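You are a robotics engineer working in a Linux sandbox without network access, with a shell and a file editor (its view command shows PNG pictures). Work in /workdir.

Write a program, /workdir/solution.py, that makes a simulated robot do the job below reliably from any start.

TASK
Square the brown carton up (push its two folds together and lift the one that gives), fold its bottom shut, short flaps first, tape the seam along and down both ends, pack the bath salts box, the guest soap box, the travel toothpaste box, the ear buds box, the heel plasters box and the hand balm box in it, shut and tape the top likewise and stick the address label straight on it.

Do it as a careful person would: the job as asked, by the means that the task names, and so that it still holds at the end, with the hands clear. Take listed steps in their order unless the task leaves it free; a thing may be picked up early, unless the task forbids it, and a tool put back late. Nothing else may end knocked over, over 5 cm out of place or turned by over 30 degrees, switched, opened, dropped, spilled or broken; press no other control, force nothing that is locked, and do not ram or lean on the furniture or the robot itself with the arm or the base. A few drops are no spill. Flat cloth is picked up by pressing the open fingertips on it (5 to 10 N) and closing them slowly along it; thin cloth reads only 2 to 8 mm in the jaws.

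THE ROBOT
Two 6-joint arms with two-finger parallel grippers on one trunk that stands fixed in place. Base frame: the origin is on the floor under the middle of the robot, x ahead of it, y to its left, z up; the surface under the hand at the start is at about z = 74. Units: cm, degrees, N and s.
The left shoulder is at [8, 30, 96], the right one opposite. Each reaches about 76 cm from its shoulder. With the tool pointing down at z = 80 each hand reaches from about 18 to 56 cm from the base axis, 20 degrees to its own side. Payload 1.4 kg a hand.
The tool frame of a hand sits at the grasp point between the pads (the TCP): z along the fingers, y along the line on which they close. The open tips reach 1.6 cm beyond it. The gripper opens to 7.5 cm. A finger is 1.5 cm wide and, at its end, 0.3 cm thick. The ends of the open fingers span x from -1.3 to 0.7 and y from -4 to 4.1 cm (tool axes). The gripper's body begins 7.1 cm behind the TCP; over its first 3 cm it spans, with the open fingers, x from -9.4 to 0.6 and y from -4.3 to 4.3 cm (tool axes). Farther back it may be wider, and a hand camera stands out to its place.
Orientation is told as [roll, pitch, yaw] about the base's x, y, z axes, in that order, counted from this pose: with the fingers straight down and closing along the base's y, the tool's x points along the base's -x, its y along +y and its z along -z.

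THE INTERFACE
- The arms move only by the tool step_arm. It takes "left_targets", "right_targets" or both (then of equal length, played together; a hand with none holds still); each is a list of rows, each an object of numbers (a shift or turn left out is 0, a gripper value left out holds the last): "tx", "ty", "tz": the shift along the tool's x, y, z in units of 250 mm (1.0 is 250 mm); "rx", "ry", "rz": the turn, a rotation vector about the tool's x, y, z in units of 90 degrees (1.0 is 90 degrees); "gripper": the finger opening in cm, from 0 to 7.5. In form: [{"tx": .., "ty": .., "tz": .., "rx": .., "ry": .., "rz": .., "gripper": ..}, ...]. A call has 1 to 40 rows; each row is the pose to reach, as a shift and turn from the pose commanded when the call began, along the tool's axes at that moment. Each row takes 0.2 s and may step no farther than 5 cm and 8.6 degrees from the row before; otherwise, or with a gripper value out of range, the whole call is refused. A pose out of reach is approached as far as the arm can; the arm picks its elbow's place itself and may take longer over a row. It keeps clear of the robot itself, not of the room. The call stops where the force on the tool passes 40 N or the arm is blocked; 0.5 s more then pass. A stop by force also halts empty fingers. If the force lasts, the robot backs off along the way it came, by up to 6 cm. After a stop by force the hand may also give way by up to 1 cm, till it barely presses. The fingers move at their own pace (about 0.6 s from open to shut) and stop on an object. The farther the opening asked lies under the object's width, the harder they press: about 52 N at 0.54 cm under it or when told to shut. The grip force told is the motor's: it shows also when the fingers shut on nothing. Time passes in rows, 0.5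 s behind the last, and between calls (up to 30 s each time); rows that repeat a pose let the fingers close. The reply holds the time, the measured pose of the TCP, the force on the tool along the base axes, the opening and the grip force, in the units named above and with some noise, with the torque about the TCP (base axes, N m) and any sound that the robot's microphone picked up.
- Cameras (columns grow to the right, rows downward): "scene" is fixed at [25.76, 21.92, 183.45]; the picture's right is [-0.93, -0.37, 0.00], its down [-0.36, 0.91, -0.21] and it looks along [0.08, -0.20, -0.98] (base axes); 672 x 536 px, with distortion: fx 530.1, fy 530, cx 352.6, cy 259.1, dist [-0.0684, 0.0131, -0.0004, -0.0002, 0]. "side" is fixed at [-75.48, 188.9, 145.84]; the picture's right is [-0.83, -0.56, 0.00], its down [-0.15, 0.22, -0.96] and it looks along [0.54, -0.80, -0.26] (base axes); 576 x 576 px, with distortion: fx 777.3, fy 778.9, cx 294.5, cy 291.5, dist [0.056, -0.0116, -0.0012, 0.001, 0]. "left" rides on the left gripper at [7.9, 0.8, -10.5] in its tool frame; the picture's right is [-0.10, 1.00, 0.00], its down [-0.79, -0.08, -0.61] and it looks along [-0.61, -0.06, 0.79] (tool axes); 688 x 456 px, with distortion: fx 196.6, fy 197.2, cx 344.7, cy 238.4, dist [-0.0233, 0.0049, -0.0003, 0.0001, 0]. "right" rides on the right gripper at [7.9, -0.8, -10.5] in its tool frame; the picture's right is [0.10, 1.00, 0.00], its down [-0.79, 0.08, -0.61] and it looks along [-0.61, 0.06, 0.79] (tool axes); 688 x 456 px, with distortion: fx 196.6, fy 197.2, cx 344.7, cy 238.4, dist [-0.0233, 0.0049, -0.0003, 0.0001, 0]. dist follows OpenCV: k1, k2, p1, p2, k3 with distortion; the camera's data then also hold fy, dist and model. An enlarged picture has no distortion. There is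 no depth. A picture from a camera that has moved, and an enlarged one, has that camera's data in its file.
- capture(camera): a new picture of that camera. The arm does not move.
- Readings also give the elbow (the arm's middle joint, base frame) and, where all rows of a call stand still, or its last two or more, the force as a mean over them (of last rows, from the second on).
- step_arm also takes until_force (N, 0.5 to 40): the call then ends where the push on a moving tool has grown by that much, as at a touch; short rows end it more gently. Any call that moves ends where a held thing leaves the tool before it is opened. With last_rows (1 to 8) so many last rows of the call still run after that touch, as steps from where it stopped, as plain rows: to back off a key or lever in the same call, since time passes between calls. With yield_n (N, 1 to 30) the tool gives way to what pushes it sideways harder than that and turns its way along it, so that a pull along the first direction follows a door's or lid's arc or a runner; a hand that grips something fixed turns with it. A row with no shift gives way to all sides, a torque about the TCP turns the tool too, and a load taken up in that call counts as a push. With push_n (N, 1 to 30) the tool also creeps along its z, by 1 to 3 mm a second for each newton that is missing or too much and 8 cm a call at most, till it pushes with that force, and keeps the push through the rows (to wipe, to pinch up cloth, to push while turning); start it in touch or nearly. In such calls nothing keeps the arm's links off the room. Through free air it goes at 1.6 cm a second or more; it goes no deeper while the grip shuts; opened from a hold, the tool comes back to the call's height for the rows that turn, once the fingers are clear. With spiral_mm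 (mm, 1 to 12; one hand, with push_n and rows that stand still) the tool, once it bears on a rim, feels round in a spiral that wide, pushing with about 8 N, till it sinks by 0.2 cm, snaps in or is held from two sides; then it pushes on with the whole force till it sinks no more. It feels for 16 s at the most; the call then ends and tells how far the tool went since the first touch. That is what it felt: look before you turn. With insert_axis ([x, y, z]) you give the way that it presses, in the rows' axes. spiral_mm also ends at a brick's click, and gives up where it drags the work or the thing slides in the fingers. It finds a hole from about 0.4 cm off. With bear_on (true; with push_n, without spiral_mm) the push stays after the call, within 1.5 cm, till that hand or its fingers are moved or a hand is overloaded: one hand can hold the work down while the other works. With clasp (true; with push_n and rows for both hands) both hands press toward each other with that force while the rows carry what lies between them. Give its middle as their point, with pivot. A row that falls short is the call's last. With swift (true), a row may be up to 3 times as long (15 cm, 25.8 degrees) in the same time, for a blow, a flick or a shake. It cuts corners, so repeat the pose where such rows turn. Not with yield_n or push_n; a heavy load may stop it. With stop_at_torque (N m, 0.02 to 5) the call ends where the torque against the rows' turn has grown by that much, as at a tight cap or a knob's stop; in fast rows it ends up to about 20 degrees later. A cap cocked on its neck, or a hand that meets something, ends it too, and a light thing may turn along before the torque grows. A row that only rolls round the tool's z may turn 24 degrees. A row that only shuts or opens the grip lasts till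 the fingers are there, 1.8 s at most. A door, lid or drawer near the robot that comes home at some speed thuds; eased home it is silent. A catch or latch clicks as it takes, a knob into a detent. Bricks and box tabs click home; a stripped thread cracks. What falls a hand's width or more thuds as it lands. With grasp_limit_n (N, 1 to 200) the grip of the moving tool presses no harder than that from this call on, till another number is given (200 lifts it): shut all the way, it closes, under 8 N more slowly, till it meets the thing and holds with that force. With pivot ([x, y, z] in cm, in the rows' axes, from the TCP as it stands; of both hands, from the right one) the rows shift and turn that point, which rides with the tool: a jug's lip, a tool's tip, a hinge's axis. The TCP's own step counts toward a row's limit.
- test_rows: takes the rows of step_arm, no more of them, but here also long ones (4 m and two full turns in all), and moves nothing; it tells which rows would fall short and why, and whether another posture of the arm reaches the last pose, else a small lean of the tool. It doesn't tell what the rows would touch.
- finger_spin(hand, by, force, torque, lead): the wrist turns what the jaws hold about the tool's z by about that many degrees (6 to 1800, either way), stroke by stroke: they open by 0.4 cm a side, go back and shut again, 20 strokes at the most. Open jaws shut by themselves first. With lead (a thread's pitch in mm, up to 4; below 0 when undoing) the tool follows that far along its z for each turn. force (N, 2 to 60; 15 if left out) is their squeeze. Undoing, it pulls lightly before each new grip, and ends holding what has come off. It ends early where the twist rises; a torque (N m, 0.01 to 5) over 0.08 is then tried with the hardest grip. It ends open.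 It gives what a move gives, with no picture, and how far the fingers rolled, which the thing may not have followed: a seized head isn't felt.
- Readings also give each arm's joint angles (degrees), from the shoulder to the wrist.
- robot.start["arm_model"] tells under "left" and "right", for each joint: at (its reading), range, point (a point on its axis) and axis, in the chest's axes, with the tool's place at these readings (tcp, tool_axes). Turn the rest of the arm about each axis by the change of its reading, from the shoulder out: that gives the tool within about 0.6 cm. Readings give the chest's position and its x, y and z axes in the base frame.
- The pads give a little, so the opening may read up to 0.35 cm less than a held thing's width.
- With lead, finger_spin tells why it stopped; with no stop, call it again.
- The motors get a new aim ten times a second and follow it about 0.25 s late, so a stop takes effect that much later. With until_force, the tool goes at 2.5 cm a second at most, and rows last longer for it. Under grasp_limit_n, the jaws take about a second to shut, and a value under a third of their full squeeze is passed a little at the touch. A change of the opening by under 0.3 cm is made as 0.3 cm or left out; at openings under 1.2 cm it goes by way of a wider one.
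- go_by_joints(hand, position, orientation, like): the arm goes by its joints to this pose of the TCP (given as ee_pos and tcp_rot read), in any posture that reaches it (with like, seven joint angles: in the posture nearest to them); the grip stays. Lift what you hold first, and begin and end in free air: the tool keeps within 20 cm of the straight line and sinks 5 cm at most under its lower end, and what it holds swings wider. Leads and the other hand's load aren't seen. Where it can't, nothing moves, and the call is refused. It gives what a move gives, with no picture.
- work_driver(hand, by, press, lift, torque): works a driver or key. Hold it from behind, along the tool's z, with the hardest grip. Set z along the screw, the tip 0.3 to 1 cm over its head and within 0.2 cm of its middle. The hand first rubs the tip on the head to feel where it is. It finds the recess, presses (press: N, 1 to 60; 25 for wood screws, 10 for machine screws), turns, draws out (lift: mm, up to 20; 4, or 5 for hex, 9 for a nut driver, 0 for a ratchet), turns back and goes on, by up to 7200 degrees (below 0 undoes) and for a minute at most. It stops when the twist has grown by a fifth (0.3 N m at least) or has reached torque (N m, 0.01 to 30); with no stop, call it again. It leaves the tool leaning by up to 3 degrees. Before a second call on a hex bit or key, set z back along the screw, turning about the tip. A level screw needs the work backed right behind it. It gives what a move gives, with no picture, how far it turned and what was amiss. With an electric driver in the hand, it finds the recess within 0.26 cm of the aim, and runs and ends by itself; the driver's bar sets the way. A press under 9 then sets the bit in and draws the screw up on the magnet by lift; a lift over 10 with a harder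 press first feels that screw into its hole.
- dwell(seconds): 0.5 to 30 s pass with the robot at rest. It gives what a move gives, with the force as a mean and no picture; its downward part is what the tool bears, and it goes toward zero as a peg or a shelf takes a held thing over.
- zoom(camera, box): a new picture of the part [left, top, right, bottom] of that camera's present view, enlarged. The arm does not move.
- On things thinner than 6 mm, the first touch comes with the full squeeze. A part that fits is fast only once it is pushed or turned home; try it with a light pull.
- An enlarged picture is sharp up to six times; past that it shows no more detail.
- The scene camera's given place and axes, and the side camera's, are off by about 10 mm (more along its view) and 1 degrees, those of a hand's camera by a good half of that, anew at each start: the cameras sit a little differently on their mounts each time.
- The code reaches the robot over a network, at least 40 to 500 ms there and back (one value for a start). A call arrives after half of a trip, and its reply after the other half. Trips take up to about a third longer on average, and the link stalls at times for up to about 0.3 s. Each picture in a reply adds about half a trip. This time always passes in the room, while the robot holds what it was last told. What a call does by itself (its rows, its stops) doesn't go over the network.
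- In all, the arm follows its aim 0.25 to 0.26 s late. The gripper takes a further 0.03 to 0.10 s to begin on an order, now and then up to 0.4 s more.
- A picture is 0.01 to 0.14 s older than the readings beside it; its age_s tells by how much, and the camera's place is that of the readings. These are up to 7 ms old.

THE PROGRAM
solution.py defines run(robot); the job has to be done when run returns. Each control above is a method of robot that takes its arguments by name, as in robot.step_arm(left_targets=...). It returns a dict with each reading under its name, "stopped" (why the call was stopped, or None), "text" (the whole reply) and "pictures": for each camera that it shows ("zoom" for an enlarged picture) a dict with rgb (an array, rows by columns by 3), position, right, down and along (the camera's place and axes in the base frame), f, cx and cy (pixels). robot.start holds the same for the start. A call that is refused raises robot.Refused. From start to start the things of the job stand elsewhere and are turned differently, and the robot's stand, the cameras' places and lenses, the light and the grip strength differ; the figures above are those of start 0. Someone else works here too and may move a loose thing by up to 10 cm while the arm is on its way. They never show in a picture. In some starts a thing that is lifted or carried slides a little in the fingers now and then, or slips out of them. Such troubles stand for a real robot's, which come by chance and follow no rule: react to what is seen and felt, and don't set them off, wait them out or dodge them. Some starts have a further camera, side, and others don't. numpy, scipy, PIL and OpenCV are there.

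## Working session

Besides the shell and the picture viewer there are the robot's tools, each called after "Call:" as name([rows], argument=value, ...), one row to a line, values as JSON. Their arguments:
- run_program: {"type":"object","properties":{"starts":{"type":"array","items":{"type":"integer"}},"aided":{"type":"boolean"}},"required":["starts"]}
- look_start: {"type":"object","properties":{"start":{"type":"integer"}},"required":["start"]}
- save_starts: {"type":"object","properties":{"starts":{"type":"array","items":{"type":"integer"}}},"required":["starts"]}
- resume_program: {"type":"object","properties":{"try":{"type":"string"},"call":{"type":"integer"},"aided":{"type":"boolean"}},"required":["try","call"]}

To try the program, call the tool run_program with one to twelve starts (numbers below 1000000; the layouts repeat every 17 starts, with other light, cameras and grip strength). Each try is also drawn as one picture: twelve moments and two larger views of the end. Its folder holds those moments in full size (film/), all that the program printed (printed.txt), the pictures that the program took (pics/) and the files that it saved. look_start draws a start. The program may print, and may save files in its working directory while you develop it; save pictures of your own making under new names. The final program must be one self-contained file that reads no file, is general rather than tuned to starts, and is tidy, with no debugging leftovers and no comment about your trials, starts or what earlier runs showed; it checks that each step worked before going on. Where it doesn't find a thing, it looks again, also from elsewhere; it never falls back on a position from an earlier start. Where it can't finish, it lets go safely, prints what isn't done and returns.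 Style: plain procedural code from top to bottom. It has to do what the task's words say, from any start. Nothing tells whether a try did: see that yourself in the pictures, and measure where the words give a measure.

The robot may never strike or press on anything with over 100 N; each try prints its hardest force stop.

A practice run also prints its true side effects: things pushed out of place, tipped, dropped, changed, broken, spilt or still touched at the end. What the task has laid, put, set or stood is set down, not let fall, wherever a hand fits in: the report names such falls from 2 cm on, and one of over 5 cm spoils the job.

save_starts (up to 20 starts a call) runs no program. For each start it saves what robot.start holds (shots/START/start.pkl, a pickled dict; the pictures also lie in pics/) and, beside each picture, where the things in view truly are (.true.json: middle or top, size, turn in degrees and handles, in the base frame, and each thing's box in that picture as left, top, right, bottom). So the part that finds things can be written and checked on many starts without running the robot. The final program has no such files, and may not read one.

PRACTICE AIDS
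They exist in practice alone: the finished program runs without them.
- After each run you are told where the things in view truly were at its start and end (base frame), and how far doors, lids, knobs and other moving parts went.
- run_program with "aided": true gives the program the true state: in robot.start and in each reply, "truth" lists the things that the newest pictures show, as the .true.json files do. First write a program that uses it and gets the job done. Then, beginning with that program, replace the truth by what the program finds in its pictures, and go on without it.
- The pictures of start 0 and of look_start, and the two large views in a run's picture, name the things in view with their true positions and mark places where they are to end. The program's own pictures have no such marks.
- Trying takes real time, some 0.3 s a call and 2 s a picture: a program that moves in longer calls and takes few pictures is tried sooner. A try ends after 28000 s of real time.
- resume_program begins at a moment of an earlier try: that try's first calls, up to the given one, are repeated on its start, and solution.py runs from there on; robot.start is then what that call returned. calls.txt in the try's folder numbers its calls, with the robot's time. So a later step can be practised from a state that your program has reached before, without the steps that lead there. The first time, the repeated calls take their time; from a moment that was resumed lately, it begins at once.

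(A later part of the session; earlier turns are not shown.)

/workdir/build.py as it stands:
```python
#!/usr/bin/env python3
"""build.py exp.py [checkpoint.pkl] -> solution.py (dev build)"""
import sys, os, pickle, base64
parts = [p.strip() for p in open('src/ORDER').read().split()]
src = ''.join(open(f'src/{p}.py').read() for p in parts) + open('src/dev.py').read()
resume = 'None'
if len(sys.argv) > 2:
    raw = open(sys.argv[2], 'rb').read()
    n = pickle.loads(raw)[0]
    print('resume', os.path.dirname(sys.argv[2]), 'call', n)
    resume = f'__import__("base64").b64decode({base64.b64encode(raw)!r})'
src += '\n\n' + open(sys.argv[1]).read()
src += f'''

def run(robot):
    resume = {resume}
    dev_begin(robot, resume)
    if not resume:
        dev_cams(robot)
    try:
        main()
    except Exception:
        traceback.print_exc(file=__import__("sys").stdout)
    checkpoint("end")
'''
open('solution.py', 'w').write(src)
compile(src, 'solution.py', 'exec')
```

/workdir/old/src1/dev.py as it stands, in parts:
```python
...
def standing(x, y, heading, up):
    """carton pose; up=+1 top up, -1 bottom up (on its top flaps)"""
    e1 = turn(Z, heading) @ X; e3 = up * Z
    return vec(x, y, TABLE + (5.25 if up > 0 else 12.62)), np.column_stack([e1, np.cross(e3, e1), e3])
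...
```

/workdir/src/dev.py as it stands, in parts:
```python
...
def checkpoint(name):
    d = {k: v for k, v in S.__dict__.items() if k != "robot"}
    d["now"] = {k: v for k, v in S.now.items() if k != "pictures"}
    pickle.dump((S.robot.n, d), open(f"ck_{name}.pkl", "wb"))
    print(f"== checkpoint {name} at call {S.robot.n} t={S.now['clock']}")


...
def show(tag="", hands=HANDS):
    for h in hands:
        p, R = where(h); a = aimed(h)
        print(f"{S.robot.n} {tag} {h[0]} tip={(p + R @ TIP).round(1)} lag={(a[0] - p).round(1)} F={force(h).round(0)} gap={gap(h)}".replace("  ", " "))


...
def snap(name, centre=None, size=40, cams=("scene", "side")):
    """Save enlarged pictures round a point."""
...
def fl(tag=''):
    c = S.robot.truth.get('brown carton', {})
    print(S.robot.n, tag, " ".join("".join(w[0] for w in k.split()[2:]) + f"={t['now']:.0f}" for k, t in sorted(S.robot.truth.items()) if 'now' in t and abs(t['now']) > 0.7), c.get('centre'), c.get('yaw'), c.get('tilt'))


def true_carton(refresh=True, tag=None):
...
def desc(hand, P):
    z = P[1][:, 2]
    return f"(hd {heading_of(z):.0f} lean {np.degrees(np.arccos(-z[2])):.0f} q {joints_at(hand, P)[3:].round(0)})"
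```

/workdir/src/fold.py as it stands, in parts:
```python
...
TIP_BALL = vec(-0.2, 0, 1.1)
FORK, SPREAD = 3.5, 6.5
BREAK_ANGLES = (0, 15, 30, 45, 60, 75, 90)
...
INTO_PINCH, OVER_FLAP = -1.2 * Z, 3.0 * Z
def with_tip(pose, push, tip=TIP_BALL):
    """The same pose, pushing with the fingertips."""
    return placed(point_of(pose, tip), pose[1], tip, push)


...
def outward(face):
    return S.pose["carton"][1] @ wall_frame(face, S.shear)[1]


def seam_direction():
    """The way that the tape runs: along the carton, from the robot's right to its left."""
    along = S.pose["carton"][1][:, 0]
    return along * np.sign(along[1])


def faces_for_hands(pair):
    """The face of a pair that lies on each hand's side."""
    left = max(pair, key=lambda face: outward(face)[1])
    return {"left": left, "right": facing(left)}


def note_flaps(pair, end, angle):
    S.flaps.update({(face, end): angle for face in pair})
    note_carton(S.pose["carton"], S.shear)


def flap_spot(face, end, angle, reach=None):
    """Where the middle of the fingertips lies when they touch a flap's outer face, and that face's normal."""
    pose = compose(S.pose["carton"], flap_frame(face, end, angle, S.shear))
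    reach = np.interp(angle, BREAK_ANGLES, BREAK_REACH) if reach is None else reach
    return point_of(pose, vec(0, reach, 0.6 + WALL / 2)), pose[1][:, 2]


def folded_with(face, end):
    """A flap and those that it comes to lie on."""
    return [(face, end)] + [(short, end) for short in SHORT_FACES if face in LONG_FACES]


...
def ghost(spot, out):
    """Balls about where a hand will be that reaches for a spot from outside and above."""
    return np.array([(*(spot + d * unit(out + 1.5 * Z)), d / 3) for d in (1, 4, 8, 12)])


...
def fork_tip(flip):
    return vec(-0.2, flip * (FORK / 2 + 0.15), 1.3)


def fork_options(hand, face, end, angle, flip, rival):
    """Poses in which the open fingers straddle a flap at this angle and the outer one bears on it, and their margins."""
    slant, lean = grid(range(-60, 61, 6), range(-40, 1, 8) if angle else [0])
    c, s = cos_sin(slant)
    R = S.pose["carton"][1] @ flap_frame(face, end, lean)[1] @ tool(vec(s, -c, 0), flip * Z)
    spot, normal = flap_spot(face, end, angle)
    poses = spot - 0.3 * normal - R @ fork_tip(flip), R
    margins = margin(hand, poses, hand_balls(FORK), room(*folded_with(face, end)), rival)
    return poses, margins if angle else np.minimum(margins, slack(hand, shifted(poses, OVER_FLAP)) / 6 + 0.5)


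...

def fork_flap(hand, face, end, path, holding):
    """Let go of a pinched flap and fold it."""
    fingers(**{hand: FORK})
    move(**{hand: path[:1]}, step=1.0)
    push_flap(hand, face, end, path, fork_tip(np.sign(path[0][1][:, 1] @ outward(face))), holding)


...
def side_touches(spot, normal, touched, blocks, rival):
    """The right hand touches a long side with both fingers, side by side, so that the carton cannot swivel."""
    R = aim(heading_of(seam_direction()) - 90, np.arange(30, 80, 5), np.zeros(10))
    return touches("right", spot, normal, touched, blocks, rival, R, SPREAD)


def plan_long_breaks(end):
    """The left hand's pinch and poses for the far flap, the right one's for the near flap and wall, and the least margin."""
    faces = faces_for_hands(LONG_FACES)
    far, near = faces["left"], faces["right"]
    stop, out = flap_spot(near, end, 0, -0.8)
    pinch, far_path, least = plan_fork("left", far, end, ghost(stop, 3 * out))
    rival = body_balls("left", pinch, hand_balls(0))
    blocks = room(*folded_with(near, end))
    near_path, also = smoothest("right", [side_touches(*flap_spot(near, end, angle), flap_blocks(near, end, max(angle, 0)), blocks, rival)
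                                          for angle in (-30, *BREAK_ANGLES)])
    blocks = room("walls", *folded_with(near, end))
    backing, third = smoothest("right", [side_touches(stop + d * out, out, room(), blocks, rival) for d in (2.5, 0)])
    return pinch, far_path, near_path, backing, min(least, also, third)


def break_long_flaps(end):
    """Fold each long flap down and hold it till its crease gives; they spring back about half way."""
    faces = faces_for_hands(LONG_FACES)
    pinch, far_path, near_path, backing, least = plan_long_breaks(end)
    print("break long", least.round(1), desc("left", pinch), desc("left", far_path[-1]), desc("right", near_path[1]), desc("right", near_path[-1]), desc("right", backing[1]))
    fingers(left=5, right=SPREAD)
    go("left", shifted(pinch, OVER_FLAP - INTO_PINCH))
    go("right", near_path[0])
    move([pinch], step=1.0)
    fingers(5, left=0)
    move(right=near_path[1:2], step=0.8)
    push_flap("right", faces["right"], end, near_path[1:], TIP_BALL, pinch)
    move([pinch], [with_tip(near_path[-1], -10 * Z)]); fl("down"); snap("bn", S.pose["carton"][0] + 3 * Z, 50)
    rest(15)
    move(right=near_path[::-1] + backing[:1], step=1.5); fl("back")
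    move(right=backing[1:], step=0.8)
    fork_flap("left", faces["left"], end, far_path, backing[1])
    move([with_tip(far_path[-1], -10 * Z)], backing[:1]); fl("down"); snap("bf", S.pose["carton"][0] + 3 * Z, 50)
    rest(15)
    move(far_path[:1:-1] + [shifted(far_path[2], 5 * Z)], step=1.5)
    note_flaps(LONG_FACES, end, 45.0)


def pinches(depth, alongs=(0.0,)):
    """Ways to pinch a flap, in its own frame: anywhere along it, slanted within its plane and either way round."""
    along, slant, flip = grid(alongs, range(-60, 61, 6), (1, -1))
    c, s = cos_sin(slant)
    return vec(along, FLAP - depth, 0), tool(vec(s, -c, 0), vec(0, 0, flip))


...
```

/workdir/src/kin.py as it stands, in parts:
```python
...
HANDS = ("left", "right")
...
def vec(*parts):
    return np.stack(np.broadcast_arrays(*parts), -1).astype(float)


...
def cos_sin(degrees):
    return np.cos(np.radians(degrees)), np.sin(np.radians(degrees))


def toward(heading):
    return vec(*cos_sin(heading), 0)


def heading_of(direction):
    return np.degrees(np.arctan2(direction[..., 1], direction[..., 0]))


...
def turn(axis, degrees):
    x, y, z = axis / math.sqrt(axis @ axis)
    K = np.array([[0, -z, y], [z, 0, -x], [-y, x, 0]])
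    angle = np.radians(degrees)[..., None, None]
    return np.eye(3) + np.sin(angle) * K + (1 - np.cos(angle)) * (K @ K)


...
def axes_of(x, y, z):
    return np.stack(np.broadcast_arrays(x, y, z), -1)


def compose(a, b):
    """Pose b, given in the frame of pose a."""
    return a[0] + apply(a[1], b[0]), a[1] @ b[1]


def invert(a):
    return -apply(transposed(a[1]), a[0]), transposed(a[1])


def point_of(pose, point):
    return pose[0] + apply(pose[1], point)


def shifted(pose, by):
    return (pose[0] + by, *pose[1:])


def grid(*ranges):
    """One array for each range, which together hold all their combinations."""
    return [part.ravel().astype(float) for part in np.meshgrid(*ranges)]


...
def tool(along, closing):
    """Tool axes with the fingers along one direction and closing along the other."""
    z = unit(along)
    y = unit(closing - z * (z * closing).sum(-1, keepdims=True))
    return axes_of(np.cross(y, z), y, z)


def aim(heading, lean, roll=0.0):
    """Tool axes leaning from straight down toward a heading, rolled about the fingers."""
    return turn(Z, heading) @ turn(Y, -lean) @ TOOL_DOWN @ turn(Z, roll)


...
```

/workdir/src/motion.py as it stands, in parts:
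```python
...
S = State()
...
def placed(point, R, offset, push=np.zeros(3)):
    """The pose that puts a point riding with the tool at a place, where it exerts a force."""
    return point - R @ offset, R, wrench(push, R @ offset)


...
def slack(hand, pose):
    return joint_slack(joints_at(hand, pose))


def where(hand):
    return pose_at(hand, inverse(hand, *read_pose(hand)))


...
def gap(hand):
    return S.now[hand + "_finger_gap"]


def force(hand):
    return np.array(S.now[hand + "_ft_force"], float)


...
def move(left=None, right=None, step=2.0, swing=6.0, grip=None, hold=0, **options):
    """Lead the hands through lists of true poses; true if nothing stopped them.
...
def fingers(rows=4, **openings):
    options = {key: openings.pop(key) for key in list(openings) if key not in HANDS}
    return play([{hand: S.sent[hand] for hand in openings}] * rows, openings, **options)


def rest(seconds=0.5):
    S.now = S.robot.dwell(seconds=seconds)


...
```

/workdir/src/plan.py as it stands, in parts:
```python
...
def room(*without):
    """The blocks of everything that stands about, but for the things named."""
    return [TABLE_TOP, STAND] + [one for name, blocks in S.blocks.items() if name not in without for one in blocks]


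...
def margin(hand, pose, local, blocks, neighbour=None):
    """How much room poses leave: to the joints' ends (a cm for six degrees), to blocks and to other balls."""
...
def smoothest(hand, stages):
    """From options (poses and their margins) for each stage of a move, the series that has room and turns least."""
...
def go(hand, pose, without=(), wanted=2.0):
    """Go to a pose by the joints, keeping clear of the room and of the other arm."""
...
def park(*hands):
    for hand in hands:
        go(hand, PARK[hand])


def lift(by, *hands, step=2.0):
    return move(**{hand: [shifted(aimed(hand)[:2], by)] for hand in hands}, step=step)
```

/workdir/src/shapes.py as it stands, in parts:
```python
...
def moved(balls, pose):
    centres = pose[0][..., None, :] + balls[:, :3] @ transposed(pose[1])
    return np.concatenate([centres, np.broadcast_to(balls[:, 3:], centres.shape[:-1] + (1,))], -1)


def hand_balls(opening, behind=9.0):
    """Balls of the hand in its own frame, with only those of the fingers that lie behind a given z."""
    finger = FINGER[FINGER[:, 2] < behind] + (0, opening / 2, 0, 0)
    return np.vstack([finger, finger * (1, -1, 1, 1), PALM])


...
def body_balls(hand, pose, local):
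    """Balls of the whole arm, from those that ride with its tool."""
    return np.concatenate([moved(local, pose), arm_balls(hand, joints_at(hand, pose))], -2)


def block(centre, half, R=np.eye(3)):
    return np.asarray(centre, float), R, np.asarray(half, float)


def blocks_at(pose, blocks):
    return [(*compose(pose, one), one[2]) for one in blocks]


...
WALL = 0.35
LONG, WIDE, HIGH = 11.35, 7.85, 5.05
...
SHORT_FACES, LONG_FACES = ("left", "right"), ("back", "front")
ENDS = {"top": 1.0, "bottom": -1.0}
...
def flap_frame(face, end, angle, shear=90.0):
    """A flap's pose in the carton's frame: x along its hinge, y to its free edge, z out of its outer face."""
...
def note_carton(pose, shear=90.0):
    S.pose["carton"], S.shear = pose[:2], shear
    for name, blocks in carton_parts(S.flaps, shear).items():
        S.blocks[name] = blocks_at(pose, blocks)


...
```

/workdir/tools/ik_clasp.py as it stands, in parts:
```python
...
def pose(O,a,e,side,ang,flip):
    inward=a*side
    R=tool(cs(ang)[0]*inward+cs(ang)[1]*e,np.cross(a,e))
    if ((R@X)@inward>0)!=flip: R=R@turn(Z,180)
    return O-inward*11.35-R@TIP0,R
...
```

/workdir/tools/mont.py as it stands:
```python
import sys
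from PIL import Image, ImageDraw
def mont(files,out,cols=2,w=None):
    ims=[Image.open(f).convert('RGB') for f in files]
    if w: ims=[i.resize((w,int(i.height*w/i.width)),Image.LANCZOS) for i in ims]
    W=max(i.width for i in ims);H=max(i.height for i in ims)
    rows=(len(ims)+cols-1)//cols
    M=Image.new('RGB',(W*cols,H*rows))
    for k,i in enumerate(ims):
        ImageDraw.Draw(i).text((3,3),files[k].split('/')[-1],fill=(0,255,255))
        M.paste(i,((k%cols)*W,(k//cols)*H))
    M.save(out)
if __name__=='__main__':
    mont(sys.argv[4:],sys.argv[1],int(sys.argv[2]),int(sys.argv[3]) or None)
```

View /workdir/tmp/a.png

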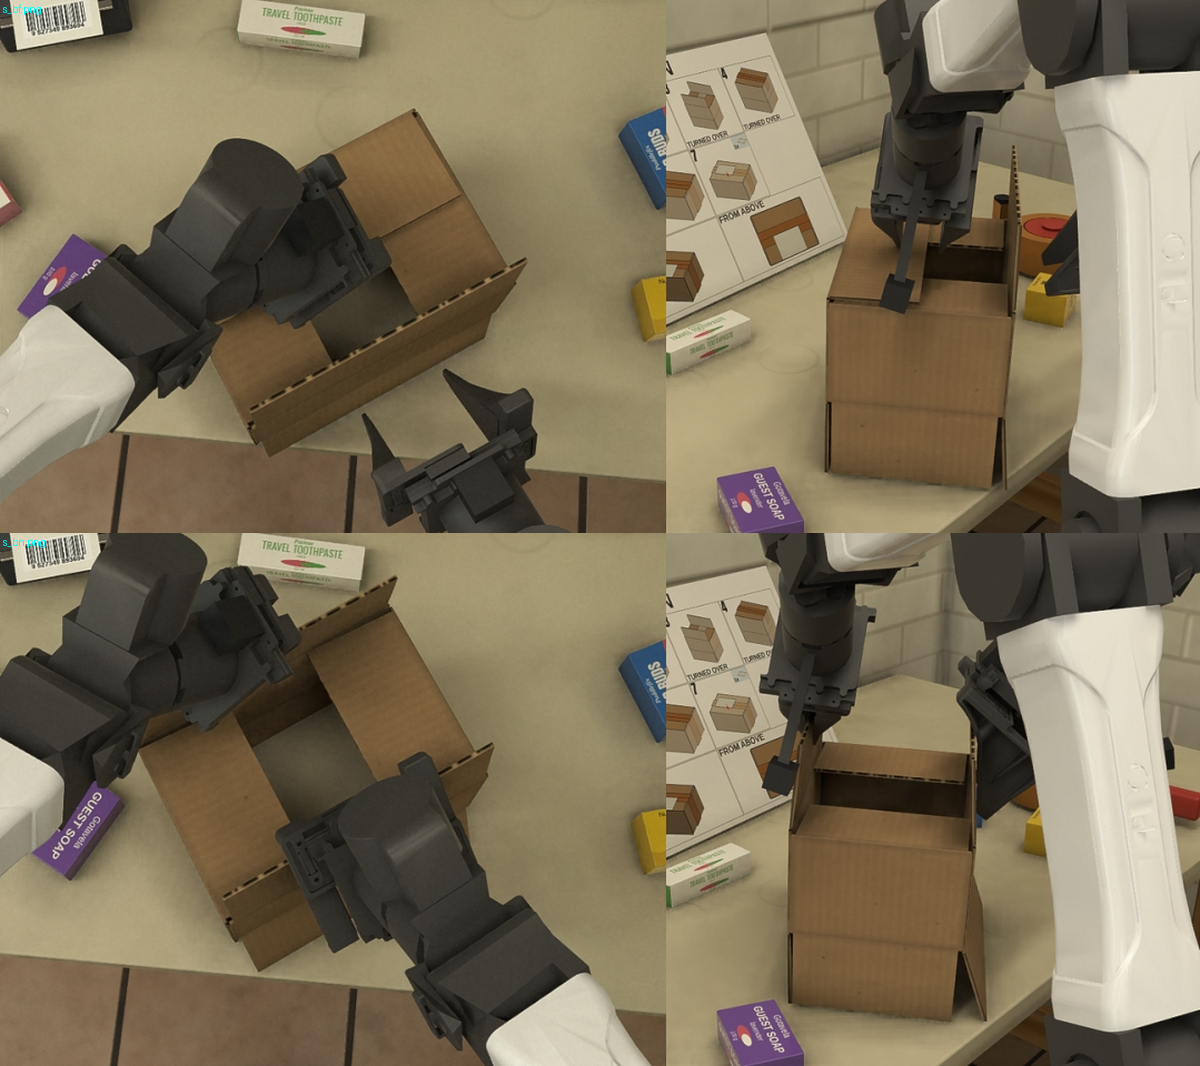

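```bash
cd /workdir && cat tmp/t.py; cat > src/tape.py <<'EOF'


# ---------------------------------------------------------------- the tape gun

# The gun's frame: x from the handle to the roll, y to the blade's side, z up as it lies.
ROLLER, ROLL, ROLLER_RADIUS = vec(14.17, -5.05, 0), vec(3.6, 0.9, 0), 1.2
GUN_WEIGHT, GUN_CENTRE = 4.3, vec(3, -0.5, 0)
GUN_BODY = np.array([(*(ROLL + 3.4 * toward(a) + z * Z), 2.0) for a in range(0, 360, 40) for z in (-1, 1)]
                    + [(x, -1.7, -0.6, 1.6) for x in (-14, -11.5, -9, -6.5, -4)])
GUN_NOSE = np.array([(*(ROLLER + z * Z), ROLLER_RADIUS) for z in (-1.6, 0, 1.6)] + [(11.5, -3.2, -2, 1.2), (9.5, -2.2, -2, 1.6)])
GUN_BLOCKS = [block((-9, -1.7, -0.6), (6.4, 1.1, 1.6)), block(ROLL, (5.2, 5.2, 2.9)), block((12, -3.7, 0), (3.4, 2.6, 2.9))]


def gun_axes(travel, tilt):
    """The gun upright over its roller, its handle tilted ahead by an angle."""
    c, s = cos_sin(vec(tilt))
    return axes_of(-s * travel - c * Z, s * Z - c * travel, np.cross(Z, travel))


def roller_spot(end, along, down):
    """The roller's middle when it lies at a distance along the seam and below its place on top of the carton."""
    return S.pose["carton"][0] + along * seam_direction() + (HIGH + WALL / 2 + ROLLER_RADIUS - down) * Z


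def holding_gun(grip, roller, axes):
    return compose((roller - axes @ ROLLER, axes), grip)
EOF
echo "kin motion shapes plan fold tape" > src/ORDER
cat > tools/lib.py <<'EOF'
import os
os.chdir('/workdir')
_src=''.join(open(f'src/{p}.py').read() for p in open('src/ORDER').read().split())+open('src/dev.py').read()
exec(compile(_src,'lib','exec'))
S.flaw={h:np.zeros(18) for h in HANDS}; S.goal,S.load,S.carried,S.pose,S.blocks,S.flaps={},{},{},{},{},{}
EOF
cat > tmp/t2.py <<'EOF'
exec(open('/workdir/tools/lib.py').read())
E=LONG+1.2
path=[(-E,4,10),(-E,0,20),(0,0,40),(E,0,50),(E,6,50),(E,6,25)]
for rev in (0,180):
  print('rev',rev)
  for hd in (30,15,0,-15,-30,-45,-60):
    row=[]
    for x,y in ((38,-10),(38,0),(38,10),(44,-10),(44,0),(44,10),(50,-10),(50,0)):
        best=(-99,)
        for L in ((0,15,30,40,50) if not rev else (-30,-15,0,15,30)):
          for gx in (-5,-8):
            grip=(vec(gx,-1.7,-0.6),aim(0,L,rev)); m=[]
            for end in ENDS:
                note_carton(standing(x,y,hd,end)); t=-toward(hd)
                for a,d,b in path:
                    r=S.pose['carton'][0]+a*t+(HIGH+WALL/2+1.2-d)*Z
                    m.append(slack('right',holding_gun(grip,r,gun_axes(t,b))))
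            best=max(best,(min(m),L,gx,int(np.argmin(m))))
        row.append("%4.0f L%3d %d@%-2d"%best)
    print("%4d"%hd,' |'.join(row))
EOF
python3 tmp/t2.py
```

```text
exec(open('/workdir/tools/common.py').read())
import time
S.load={};S.blocks={};S.pose={};S.flaps={};S.carried={}
for end in ENDS:
  for x,y,hd in ((44,0,-65),(44,0,-55),(38,0,-55),(50,0,-55),(44,8,-55),(44,-8,-55),(40,-5,-55),(44,0,-45),(44,0,-35)):
    S.flaps={} if end=='bottom' else {(f,'bottom'):90 for f in SHORT_FACES+LONG_FACES}
    note_carton(standing(x,y,hd,end)); t=time.time()
    m=[plan_short_breaks(end)[-1],plan_overbend(end)[-1]]; note_flaps(SHORT_FACES,end,90)
    m.append(plan_long_breaks(end)[-1])
    print(end,x,y,hd,np.round(m,1),round(time.time()-t,1))
rev 0
  30  -24 L 50 -5@9  | -12 L 50 -5@6  |  -8 L 50 -5@0  | -20 L 50 -5@6  | -11 L 50 -5@6  |  -8 L 50 -5@0  | -19 L 50 -5@6  | -11 L 50 -5@6 
  15  -15 L 50 -5@6  |  -7 L 15 -5@4  |  -9 L 40 -5@5  | -12 L 50 -5@6  |  -8 L 50 -5@0  |  -8 L 50 -5@0  | -11 L 50 -5@6  |  -8 L 50 -5@0 
   0  -13 L 40 -5@4  | -20 L 30 -5@5  | -27 L 30 -5@5  |  -8 L 50 -5@6  | -12 L 40 -5@5  | -22 L 40 -5@5  |  -8 L 50 -5@0  |  -8 L 50 -5@0 
 -15  -27 L 30 -5@5  | -34 L 15 -5@5  | -37 L 15 -5@0  | -20 L 30 -5@5  | -30 L 30 -5@5  | -35 L 30 -5@5  | -14 L 40 -5@5  | -25 L 40 -5@5 
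 -30  -38 L 15 -5@5  | -40 L 15 -5@5  | -44 L 15 -5@0  | -34 L 15 -5@5  | -38 L 15 -5@0  | -43 L 15 -5@0  | -31 L 30 -5@5  | -37 L 15 -5@0 
 -45  -44 L 15 -5@5  | -46 L 15 -5@5  | -49 L 15 -5@0  | -41 L 15 -5@5  | -44 L 15 -5@0  | -48 L 15 -5@0  | -38 L 15 -5@0  | -43 L 15 -5@0 
 -60  -47 L 50 -8@2  | -52 L  0 -5@0  | -52 L  0 -5@0  | -47 L 15 -5@5  | -50 L 15 -5@0  | -52 L  0 -5@0  | -45 L 15 -5@0  | -49 L 15 -5@0 
rev 180
  30  -50 L 30 -5@9  | -14 L 30 -5@6  |  -8 L 30 -5@0  | -41 L 30 -5@9  | -16 L 30 -5@6  |  -8 L 30 -5@0  | -41 L 30 -5@3  | -21 L 30 -5@3 
  15  -16 L 30 -5@6  |  -8 L 30 -5@6  |   1 L  0 -8@4  | -15 L 30 -5@6  |  -6 L  0 -8@4  |  -8 L 30 -5@0  | -14 L 30 -5@6  |  -8 L 30 -5@0 
   0    8 L 30 -8@4  |  11 L 30 -5@4  |  22 L 15 -8@4  |  -7 L 15 -5@4  |   2 L 15 -5@4  |  10 L  0 -8@4  |  -7 L  0 -5@4  |  -1 L  0 -8@6 
 -15   19 L 30 -8@4  |  36 L 30 -8@4  |  41 L 15 -8@4  |  14 L 30 -8@4  |  22 L 30 -5@6  |  34 L 15 -5@4  |   4 L 15 -8@4  |  18 L 15 -5@6 
 -30   32 L 30 -5@5  |  39 L 15 -8@5  |  44 L 15 -5@3  |  34 L 30 -8@4  |  42 L 15 -8@4  |  49 L 15 -8@3  |  25 L 30 -5@6  |  41 L 15 -8@4 
 -45   29 L 15 -8@3  |  32 L 15 -5@3  |  41 L  0 -8@4  |  37 L 15 -8@5  |  40 L 15 -5@3  |  41 L  0 -8@4  |  42 L 15 -8@4  |  47 L 15 -5@3 
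 -60   24 L  0 -8@4  |  30 L  0 -8@0  |  24 L  0 -5@9  |  31 L 15 -5@3  |  38 L  0 -8@3  |  18 L  0 -5@9  |  39 L 15 -5@3  |  41 L  0 -8@4 
```

```bash
cd /workdir && python3 - <<'EOF'
import re
s=open('src/fold.py').read()
old=s[s.index("def fork_options"):s.index("def fork_flap")]
new='''def fork_options(hand, face, end, angle, flip, rival, leans):
    """Poses in which the open fingers straddle a flap at this angle and the outer one's pad bears on it, and their margins."""
    slant, lean = grid(range(-60, 61, 6), leans)
    c, s = cos_sin(slant)
    R = S.pose["carton"][1] @ flap_frame(face, end, lean)[1] @ tool(vec(s, -c, 0), flip * Z)
    spot, normal = flap_spot(face, end, angle)
    poses = spot - 0.3 * normal - R @ fork_tip(flip), R
    margins = margin(hand, poses, hand_balls(FORK), room(*folded_with(face, end)), rival)
    return poses, margins if angle else np.minimum(margins, slack(hand, shifted(poses, OVER_FLAP)) / 6 + 0.5)


def plan_fork(hand, face, end, rival, first=(0,), later=range(-40, 1, 8)):
    """The pinch of a flap, the poses that fold it with the outer finger, and their least margin."""
    plans = [smoothest(hand, [fork_options(hand, face, end, angle, flip, rival, later if angle else first) for angle in BREAK_ANGLES])
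             for flip in (1, -1)]
    path, least = max(plans, key=lambda plan: plan[1])
    return shifted(path[0], (FORK / 2 - 0.15 - WALL / 2) * outward(face) + INTO_PINCH), path, least


'''
s=s.replace(old,new)
old=s[s.index("def plan_long_breaks"):s.index("def pinches")]
new='''def plan_long_breaks(end):
    """The left hand's pinch and poses for the far flap, the right one's for the near flap and wall, and the least margin."""
    faces = faces_for_hands(LONG_FACES)
    far, near = faces["left"], faces["right"]
    stop, out = flap_spot(near, end, 0, -0.8)
    pinch, far_path, least = plan_fork("left", far, end, ghost(stop, 3 * out))
    rival = body_balls("left", pinch, hand_balls(0))
    _, near_path, also = plan_fork("right", near, end, rival, (-16, -24, -32), (-16, -24, -32))
    blocks = room("walls", *folded_with(near, end))
    backing, third = smoothest("right", [side_touches(stop + d * out, out, room(), blocks, rival) for d in (2.5, 0)])
    return pinch, far_path, near_path, backing, min(least, also, third)


def break_long_flaps(end):
    """Fold each long flap down and hold it till its crease gives; they spring back about half way."""
    faces = faces_for_hands(LONG_FACES)
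    pinch, far_path, near_path, backing, least = plan_long_breaks(end)
    print("break long", least.round(1), desc("left", pinch), desc("left", far_path[-1]), desc("right", near_path[0]), desc("right", near_path[-1]), desc("right", backing[1]))
    fingers(left=5, right=FORK)
    go("left", shifted(pinch, OVER_FLAP - INTO_PINCH))
    go("right", shifted(near_path[0], OVER_FLAP + outward(faces["right"])))
    move([pinch], [shifted(near_path[0], outward(faces["right"]))], step=1.0)
    fingers(5, left=0)
    fork_flap("right", faces["right"], end, near_path, pinch)
    move([pinch], [with_tip(near_path[-1], -8 * Z)]); fl("down"); snap("bn", S.pose["carton"][0] + 3 * Z, 50)
    rest(15)
    move(right=near_path[:0:-1], step=1.5); fl("back")
    note_flaps([faces["right"]], end, 53.0)
    fingers(right=SPREAD)
    go("right", backing[0])
    move(right=backing[1:], step=0.8)
    fork_flap("left", faces["left"], end, far_path, backing[1])
    move([with_tip(far_path[-1], -8 * Z)], backing[:1]); fl("down"); snap("bf", S.pose["carton"][0] + 3 * Z, 50)
    rest(15)
    move(far_path[:1:-1] + [shifted(far_path[2], 5 * Z)], step=1.5)
    note_flaps(LONG_FACES, end, 53.0)


'''
s=s.replace(old,new)
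open('src/fold.py','w').write(s)
EOF
cat > tmp/t.py <<'EOF'
exec(open('/workdir/tools/lib.py').read())
for end in ENDS:
  for x,y,hd in ((44,-2,-55),(44,0,-45),(44,0,-35)):
    S.flaps={} if end=='bottom' else {(f,'bottom'):90 for f in SHORT_FACES+LONG_FACES}
    note_carton(standing(x,y,hd,end)); t=time.time()
    note_flaps(SHORT_FACES,end,90)
    r=plan_long_breaks(end)
    print(end,x,y,hd,np.round(r[-1],1),desc('left',r[1][0]),desc('left',r[1][-1]),desc('right',r[2][0]),desc('right',r[2][-1]),round(time.time()-t,1))
EOF
python3 tmp/t.py
```

```text
top 44 -2 -55 1.9 (hd -55 lean 30 q [43. 12. 21.]) (hd -55 lean 30 q [27.  9. 15.]) (hd 96 lean 42 q [  41.  -40. -102.]) (hd 96 lean 42 q [  33.  -39. -100.]) 0.1
top 44 0 -45 2.2 (hd -45 lean 24 q [49.  6. 14.]) (hd -45 lean 24 q [35.  3.  7.]) (hd 103 lean 29 q [ 58. -28.  64.]) (hd 103 lean 29 q [ 55. -28.  67.]) 0.1
top 44 0 -35 2.1 (hd -35 lean 24 q [46.  2.  4.]) (hd -35 lean 24 q [35. -1. -3.]) (hd -22 lean 63 q [22. 60. 89.]) (hd -22 lean 63 q [17. 60. 89.]) 0.1
bottom 44 -2 -55 1.9 (hd -55 lean 48 q [26. 20. 19.]) (hd -55 lean 48 q [10. 14. 13.]) (hd 93 lean 29 q [ 65. -27.  74.]) (hd 93 lean 29 q [ 59. -27.  76.]) 0.1
bottom 44 0 -45 2.0 (hd -45 lean 36 q [43.  9. 13.]) (hd -45 lean 36 q [29.  5.  7.]) (hd -3 lean 33 q [50. 22. 86.]) (hd -3 lean 33 q [41. 23. 87.]) 0.1
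bottom 44 0 -35 2.3 (hd -35 lean 36 q [41.  3.  4.]) (hd -35 lean 36 q [28. -2. -3.]) (hd -18 lean 65 q [28. 60. 89.]) (hd -18 lean 65 q [19. 60. 89.]) 0.1
```

```bash
cd /workdir && cat >> src/tape.py <<'EOF'


GUN_GRIPS = {"plain": (vec(-6, -1.7, -0.6), aim(0, 20)), "reversed": (vec(-6, -1.7, -0.6), aim(0, 10, 180))}


def note_gun(pose):
    S.pose["gun"], S.blocks["gun"] = pose, blocks_at(pose, GUN_BLOCKS)


def take_gun(grip):
    """Take the gun by its handle and raise it a little."""
    pose = compose(S.pose["gun"], grip)
    fingers(right=5.5)
    go("right", shifted(pose, -6 * pose[1][:, 2]))
    move(right=[pose], step=1.0, hold=1)
    fingers(5, right=0)
    del S.blocks["gun"]
    S.carried["right"] = moved(np.vstack([GUN_BODY, GUN_NOSE]), invert(grip))
    S.load["right"] = GUN_WEIGHT, point_of(invert(grip), GUN_CENTRE)
    move(right=[shifted(pose, 2.5 * Z)], step=1.0)


def lay_gun(grip, target):
    pose = compose(target, grip)
    go("right", shifted(pose, 2.5 * Z))
    move(right=[pose], step=0.6)
    del S.load["right"], S.carried["right"]
    move(right=[pose], hold=1)
    fingers(right=5.5)
    move(right=[shifted(pose, -6 * pose[1][:, 2])])
    note_gun(target)


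def straddle(along, lean):
    """The left hand's pose with a fingertip on each long flap."""
    R = aim(heading_of(-seam_direction()), lean)
    return roller_spot(None, along, ROLLER_RADIUS - 0.5) - R @ TIP_BALL, R
EOF
cat > exp/e31.py <<'EOF'
def main():
    break_long_flaps('bottom'); true_carton(tag='broken')
    park('right')
    note_gun((vec(50.9,-45.2,76.9), turn(Z,5.0)))
    take_gun(GUN_GRIPS['plain'])
    turned=(vec(48,-45.2,76.9), turn(Z,70.0))
    lay_gun(GUN_GRIPS['plain'], turned); print(S.robot.truth.get('red tape gun'))
    take_gun(GUN_GRIPS['reversed']); lift(8*Z,'right'); snap('g',where('right')[0],50); print(S.robot.truth.get('red tape gun'), gap('right'))
    checkpoint('gun')
    P=straddle(6,50)
    fingers(left=7.5)
    go('left',shifted(P,6*Z))
    move([with_tip(shifted(P,2*Z),-4*Z)],step=0.7); fl('half')
    move([with_tip(P,-10*Z)],step=0.7,hold=3); true_carton(tag='held'); show('',['left'])
    snap('h',S.pose['carton'][0]+3*Z,50)
    checkpoint('held')
EOF
python3 build.py exp/e31.py runs/039_start5/ck_foldedleft.pkl
```

```text
resume runs/039_start5 call 114
```

Call:
resume_program(try="runs/039_start5", call=114, aided=true)

```text
start 5: the program ran to its end; ended at 339 s after 72 calls; force stops 0; side effects: parcel back bottom is still touched; parcel front bottom is still touched; parcel gun is still touched; picture: runs/043_start5/film.png
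truly, at the start (base frame, cm): brown carton middle [50.3, 3.5, 74.2], turned -90.0 degrees; bath salts box middle [52.3, 31.6, 76.0], turned -140.0 degrees; brown carton inside top [45.8, 3.5, 81.8], turned -90.0 degrees; guest soap box middle [43.6, 20.6, 75.5], turned 149.0 degrees; travel toothpaste box middle [70.2, 3.2, 75.4], turned -93.0 degrees; ear buds box middle [60.4, -30.4, 75.9], turned 28.0 degrees; heel plasters box middle [54.5, 46.1, 75.2], turned -149.0 degrees; hand balm box middle [46.7, -31.2, 76.0], turned -75.0 degrees; address label middle [69.8, 25.5, 81.5], turned -74.0 degrees; brown carton back bottom flap middle [41.3, -11.5, 75.1], turned to 0.0 degrees (shut 90.0, open 0.0); brown carton right bottom flap middle [41.7, -15.0, 74.4], turned to -0.0 degrees (shut 90.0, open 0.0); brown carton back wall middle [50.2, -11.5, 75.1], turned to 178.0 degrees (shut 90.0, open 0.0); brown carton front bottom flap middle [41.4, 3.5, 74.2], turned to 0.0 degrees (shut 90.0, open 0.0); brown carton left bottom flap middle [41.8, 7.0, 74.8], turned to 0.0 degrees (shut 90.0, open 0.0); brown carton left wall middle [50.3, 7.0, 74.8], turned to 2.0 degrees (shut 90.0, open 0.0); brown carton back top flap middle [59.1, -11.5, 75.1], turned to 0.0 degrees (shut 90.0, open 0.0)
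truly, at the end (base frame, cm): brown carton middle [35.7, -6.5, 86.6], turned -57.0 degrees; bath salts box middle [52.3, 31.6, 76.0], turned -140.0 degrees; brown carton inside top [42.1, -2.2, 91.1], turned -57.0 degrees; guest soap box middle [43.6, 21.0, 75.5], turned 151.0 degrees; travel toothpaste box middle [70.2, 3.2, 75.4], turned -93.0 degrees; ear buds box middle [59.7, -29.0, 75.9], turned 11.0 degrees; heel plasters box middle [54.5, 46.1, 75.2], turned -149.0 degrees; hand balm box middle [46.7, -31.2, 76.0], turned -75.0 degrees; address label middle [69.8, 25.5, 81.5], turned -74.0 degrees; brown carton left bottom flap middle [38.1, 3.6, 91.0], turned to 94.1 degrees (shut 90.0, open 0.0); brown carton back bottom flap middle [45.8, -0.6, 92.6], turned to 77.2 degrees (shut 90.0, open 0.0); brown carton front bottom flap middle [38.9, -4.4, 91.9], turned to 86.5 degrees (shut 90.0, open 0.0); brown carton left wall middle [36.1, 6.8, 86.6], turned to 87.4 degrees (shut 90.0, open 0.0); red tape gun middle [47.8, -44.9, 86.8], turned 69.0 degrees; brown carton back wall middle [48.9, 1.4, 86.6], turned to 92.6 degrees (shut 90.0, open 0.0); brown carton right bottom flap middle [46.5, -8.6, 91.3], turned to 89.9 degrees (shut 90.0, open 0.0)
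truly, parts that move: brown carton back bottom flap turns from 90 (shut) to 0 (open) degrees: 0 at the start, 0 to 77.2 on the way, 77.2 at the end; brown carton right bottom flap turns from 90 (shut) to 0 (open) degrees: -0 at the start, -0 to 90.3 on the way, 89.9 at the end; brown carton back wall turns from 90 (shut) to 0 (open) degrees: 178 at the start, 92.2 to 178 on the way, 92.6 at the end; brown carton front bottom flap turns from 90 (shut) to 0 (open) degrees: 0 at the start, 0 to 90.4 on the way, 86.5 at the end; brown carton left bottom flap turns from 90 (shut) to 0 (open) degrees: 0 at the start, 0 to 94.2 on the way, 94.1 at the end; brown carton left wall turns from 90 (shut) to 0 (open) degrees: 2 at the start, 2 to 87.8 on the way, 87.4 at the end; brown carton back top flap turns from 90 (shut) to 0 (open) degrees: 0 at the start, 0 to 0 on the way, 0 at the end; brown carton right wall turns from 90 (shut) to 0 (open) degrees: 87.6 at the start, 87.4 to 87.6 on the way, 87.4 at the end
lag 0.3 slid -0.1 bbf=2 bw=93 fbf=64 lbf=94 lw=87 rbf=90 rw=87 [38.0, -5.6, 86.6] -56.0 90
128 75 push 8.8 lag -0.3 slid -0.2 bbf=2 bw=93 fbf=88 lbf=94 lw=87 rbf=90 rw=87 [37.9, -5.6, 86.6] -56.0 90
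129 90 push 7.6 lag 0.8 slid -0.4 bbf=2 bw=93 fbf=90 lbf=94 lw=87 rbf=90 rw=87 [37.9, -5.6, 86.6] -56.0 90
130 down bbf=2 bw=93 fbf=90 lbf=94 lw=87 rbf=90 rw=87 [37.9, -5.6, 86.6] -56.0 90
134 back bbf=2 bw=93 fbf=53 lbf=94 lw=87 rbf=90 rw=87 [37.9, -5.6, 86.6] -56.0 90
141 15 push 6.0 lag 0.0 slid 0.3 bbf=13 bw=92 fbf=53 lbf=94 lw=88 rbf=90 [37.6, -5.8, 86.6] -56.0 90
142 30 push 5.3 lag 1.4 slid 0.3 bbf=13 bw=93 fbf=53 lbf=94 lw=87 rbf=90 [37.6, -5.8, 86.6] -56.0 90
143 30 push 7.1 lag 1.2 slid 0.3 bbf=15 bw=93 fbf=53 lbf=94 lw=87 rbf=90 [37.6, -5.8, 86.6] -56.0 90
144 30 push 8.6 lag 0.5 slid 0.4 bbf=26 bw=92 fbf=53 lbf=94 lw=88 rbf=90 [37.6, -5.8, 86.6] -56.0 90
145 45 push 8.8 lag -0.5 slid 0.3 bbf=57 bw=92 fbf=53 lbf=94 lw=88 rbf=90 [37.6, -5.8, 86.6] -56.0 90
146 60 push 7.1 lag -0.0 slid 0.3 bbf=67 bw=92 fbf=53 lbf=94 lw=88 rbf=90 [37.6, -5.8, 86.6] -56.0 90
147 75 push 6.3 lag 1.0 slid 0.2 bbf=70 bw=92 fbf=55 ftf=1 lbf=94 lw=88 rbf=90 [37.5, -5.8, 86.6] -56.0 90
148 90 push 7.4 lag 1.9 slid 0.0 bbf=71 bw=92 fbf=57 ftf=1 lbf=94 lw=88 rbf=90 [37.5, -5.9, 86.6] -56.0 90
149 90 push 10.2 lag 2.0 slid 0.0 bbf=71 bw=92 fbf=58 ftf=1 lbf=94 lw=88 rbf=90 [37.5, -6.0, 86.6] -56.0 90
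150 90 push 13.1 lag 2.1 slid 0.0 bbf=71 bw=92 fbf=58 ftf=2 lbf=94 lw=88 rbf=90 [37.5, -6.0, 86.6] -56.0 90
151 90 push 16.1 lag 1.8 slid 0.0 bbf=71 bw=92 fbf=58 ftf=2 lbf=94 lw=88 rbf=90 [37.5, -6.0, 86.6] -56.0 90
152 down bbf=71 bw=92 fbf=58 ftf=2 lbf=94 lw=88 rbf=90 [37.5, -6.0, 86.6] -56.0 90
158 C broken O=[42.2 -2.7 86.6] hd=-57 e3=[-0. -0. -1.] th=87 err=0.0 bb=37 fb=53 ft=2 lb=94 rb=90
{'name': 'red tape gun', 'centre': [47.8, -45.0, 76.9], 'size': [30.7, 12.5, 5.8], 'yaw': 70.0, 'tilt': 0, 'foot_top_z': [74.0, 79.8], 'handles': [[46.2, -54.3, 76.9]]}
{'name': 'red tape gun', 'centre': [47.8, -44.9, 86.7], 'size': [30.7, 12.5, 5.8], 'yaw': 69.0, 'tilt': 1, 'foot_top_z': [83.6, 89.8], 'handles': [[46.1, -54.3, 86.6]]} 2.18
== checkpoint gun at call 178 t=328.3
181 half bbf=58 bw=93 fbf=65 lbf=94 lw=87 rbf=90 [35.6, -6.5, 86.6] -57.0 90
184 C held O=[42.3 -2.5 86.6] hd=-57 e3=[ 0. -0. -1.] th=87 err=0.0 bb=77 fb=86 ft=2 lb=94 rb=90
184 l tip=[40.2 1.8 92.5] lag=[-1.  0.2 -0.4] F=[ 0. 2. 13.] gap=7.48
== checkpoint held at call 186 t=338.8
== checkpoint end at call 186 t=338.8
```

```bash
cd /workdir && python3 tools/mont.py tmp/a.png 1 1100 runs/043_start5/s_g.png runs/043_start5/s_h.png
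```

```text
(no output)
```

View /workdir/tmp/a.png

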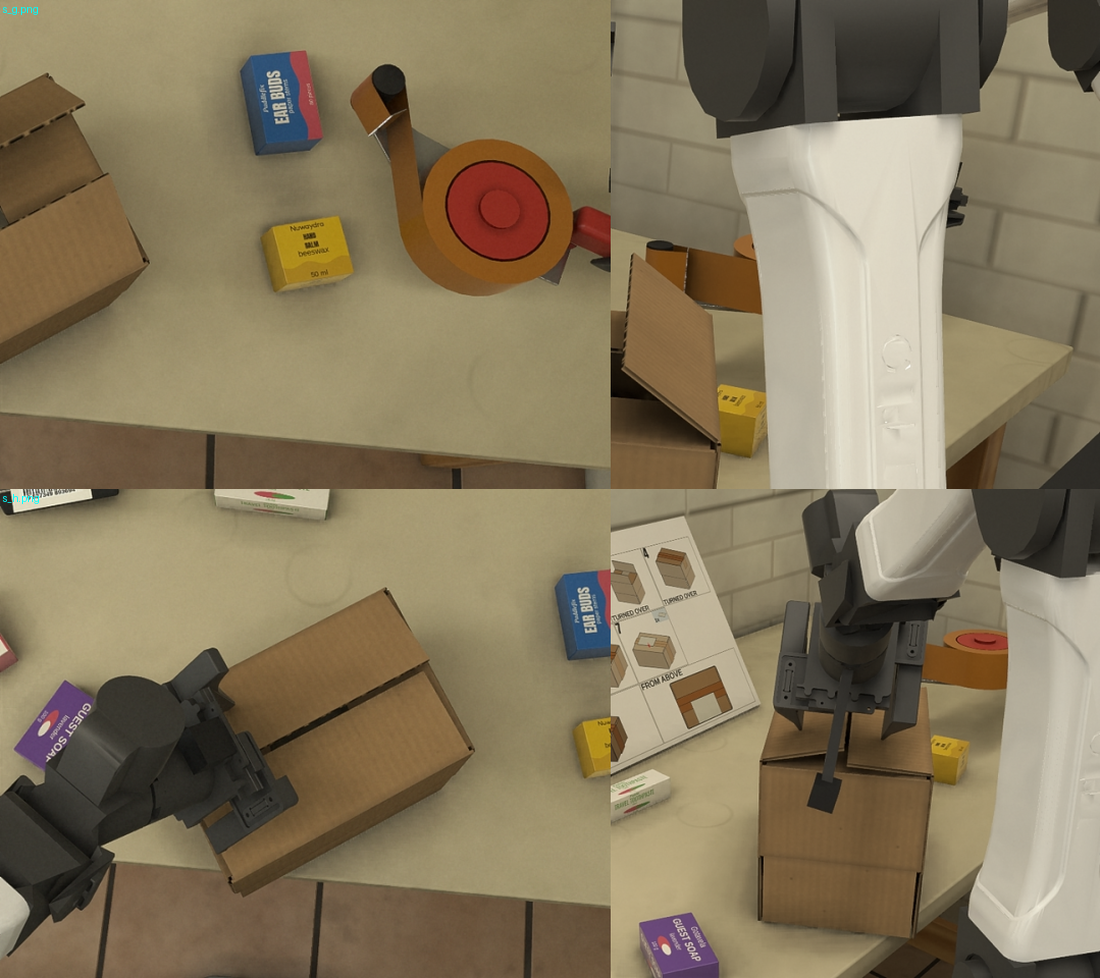

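```bash
cd /workdir && cat >> src/tape.py <<'EOF'


def rolling(along, down, tilt, push=np.zeros(3)):
    """The right hand's pose with the gun's roller at a place on the seam, where it exerts a force."""
    grip = GUN_GRIPS["reversed"]
    return placed(roller_spot(None, along, down), gun_axes(seam_direction(), tilt) @ grip[1], point_of(invert(grip), ROLLER), push)
EOF
cat >> src/dev.py <<'EOF'


def gt(tag=''):
    """roller place in seam coordinates, by the readings and by the truth"""
    t = seam_direction(); o = roller_spot(None, 0, 0); B = np.array([t, np.cross(Z, t), Z])
    G = compose(where('right'), invert(GUN_GRIPS['reversed']))
    beta = np.degrees(np.arctan2(-G[1][:, 0] @ t, -G[1][2, 0]))
    g = S.robot.truth.get('red tape gun'); c = S.robot.truth.get('brown carton', {})
    print(S.robot.n, tag, 'roller', (B @ (point_of(G, ROLLER) - o)).round(1), f'b={beta:.0f} F', (B @ force('right')).round(0), gap('right'),
          'gun err', g and (B @ (np.array(g['centre']) - G[0])).round(1), 'C', c.get('centre'), c.get('yaw'),
          " ".join("".join(w[0] for w in k.split()[2:]) + f"={t['now']:.0f}" for k, t in sorted(S.robot.truth.items()) if 'now' in t and abs(t['now']) > 0.7 and k.split()[2] in LONG_FACES))
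EOF
cat > exp/e32.py <<'EOF'
def main():
    true_carton(tag='start'); t=seam_direction(); E=LONG+1.2
    move([with_tip(straddle(6,50),-20*Z)],step=0.7,hold=3); true_carton(tag='held')
    go('right',rolling(-E-3,4,10)); gt('near')
    checkpoint('near')
    move(right=[rolling(-E,4,10)],step=0.6); gt('touch')
    move(right=[rolling(-E,4,10,4*t)],step=0.6,hold=4); gt('press'); snap('1',roller_spot(None,-E,0),25,('scene','right'))
    move(right=[rolling(-E,0.3,10,4*t)],step=0.6,hold=1); gt('up')
    move(right=[rolling(-LONG-0.85,0.35,10,3*t-3*Z),rolling(-LONG,0,10,2*t-6*Z)],step=0.4,hold=1); gt('edge'); snap('2',roller_spot(None,-E,0),25,('scene','right'))
    move(right=[rolling(-6,0,15,2*t-6*Z)],step=0.6,hold=1); gt('-6')
    move(right=[rolling(0,0,15,2*t-6*Z)],step=0.6,hold=1); gt('0'); snap('3',roller_spot(None,-6,0),25,('scene','right'))
    print(S.robot.truth.keys())
EOF
python3 build.py exp/e32.py runs/043_start5/ck_held.pkl
```

```text
resume runs/043_start5 call 186
```

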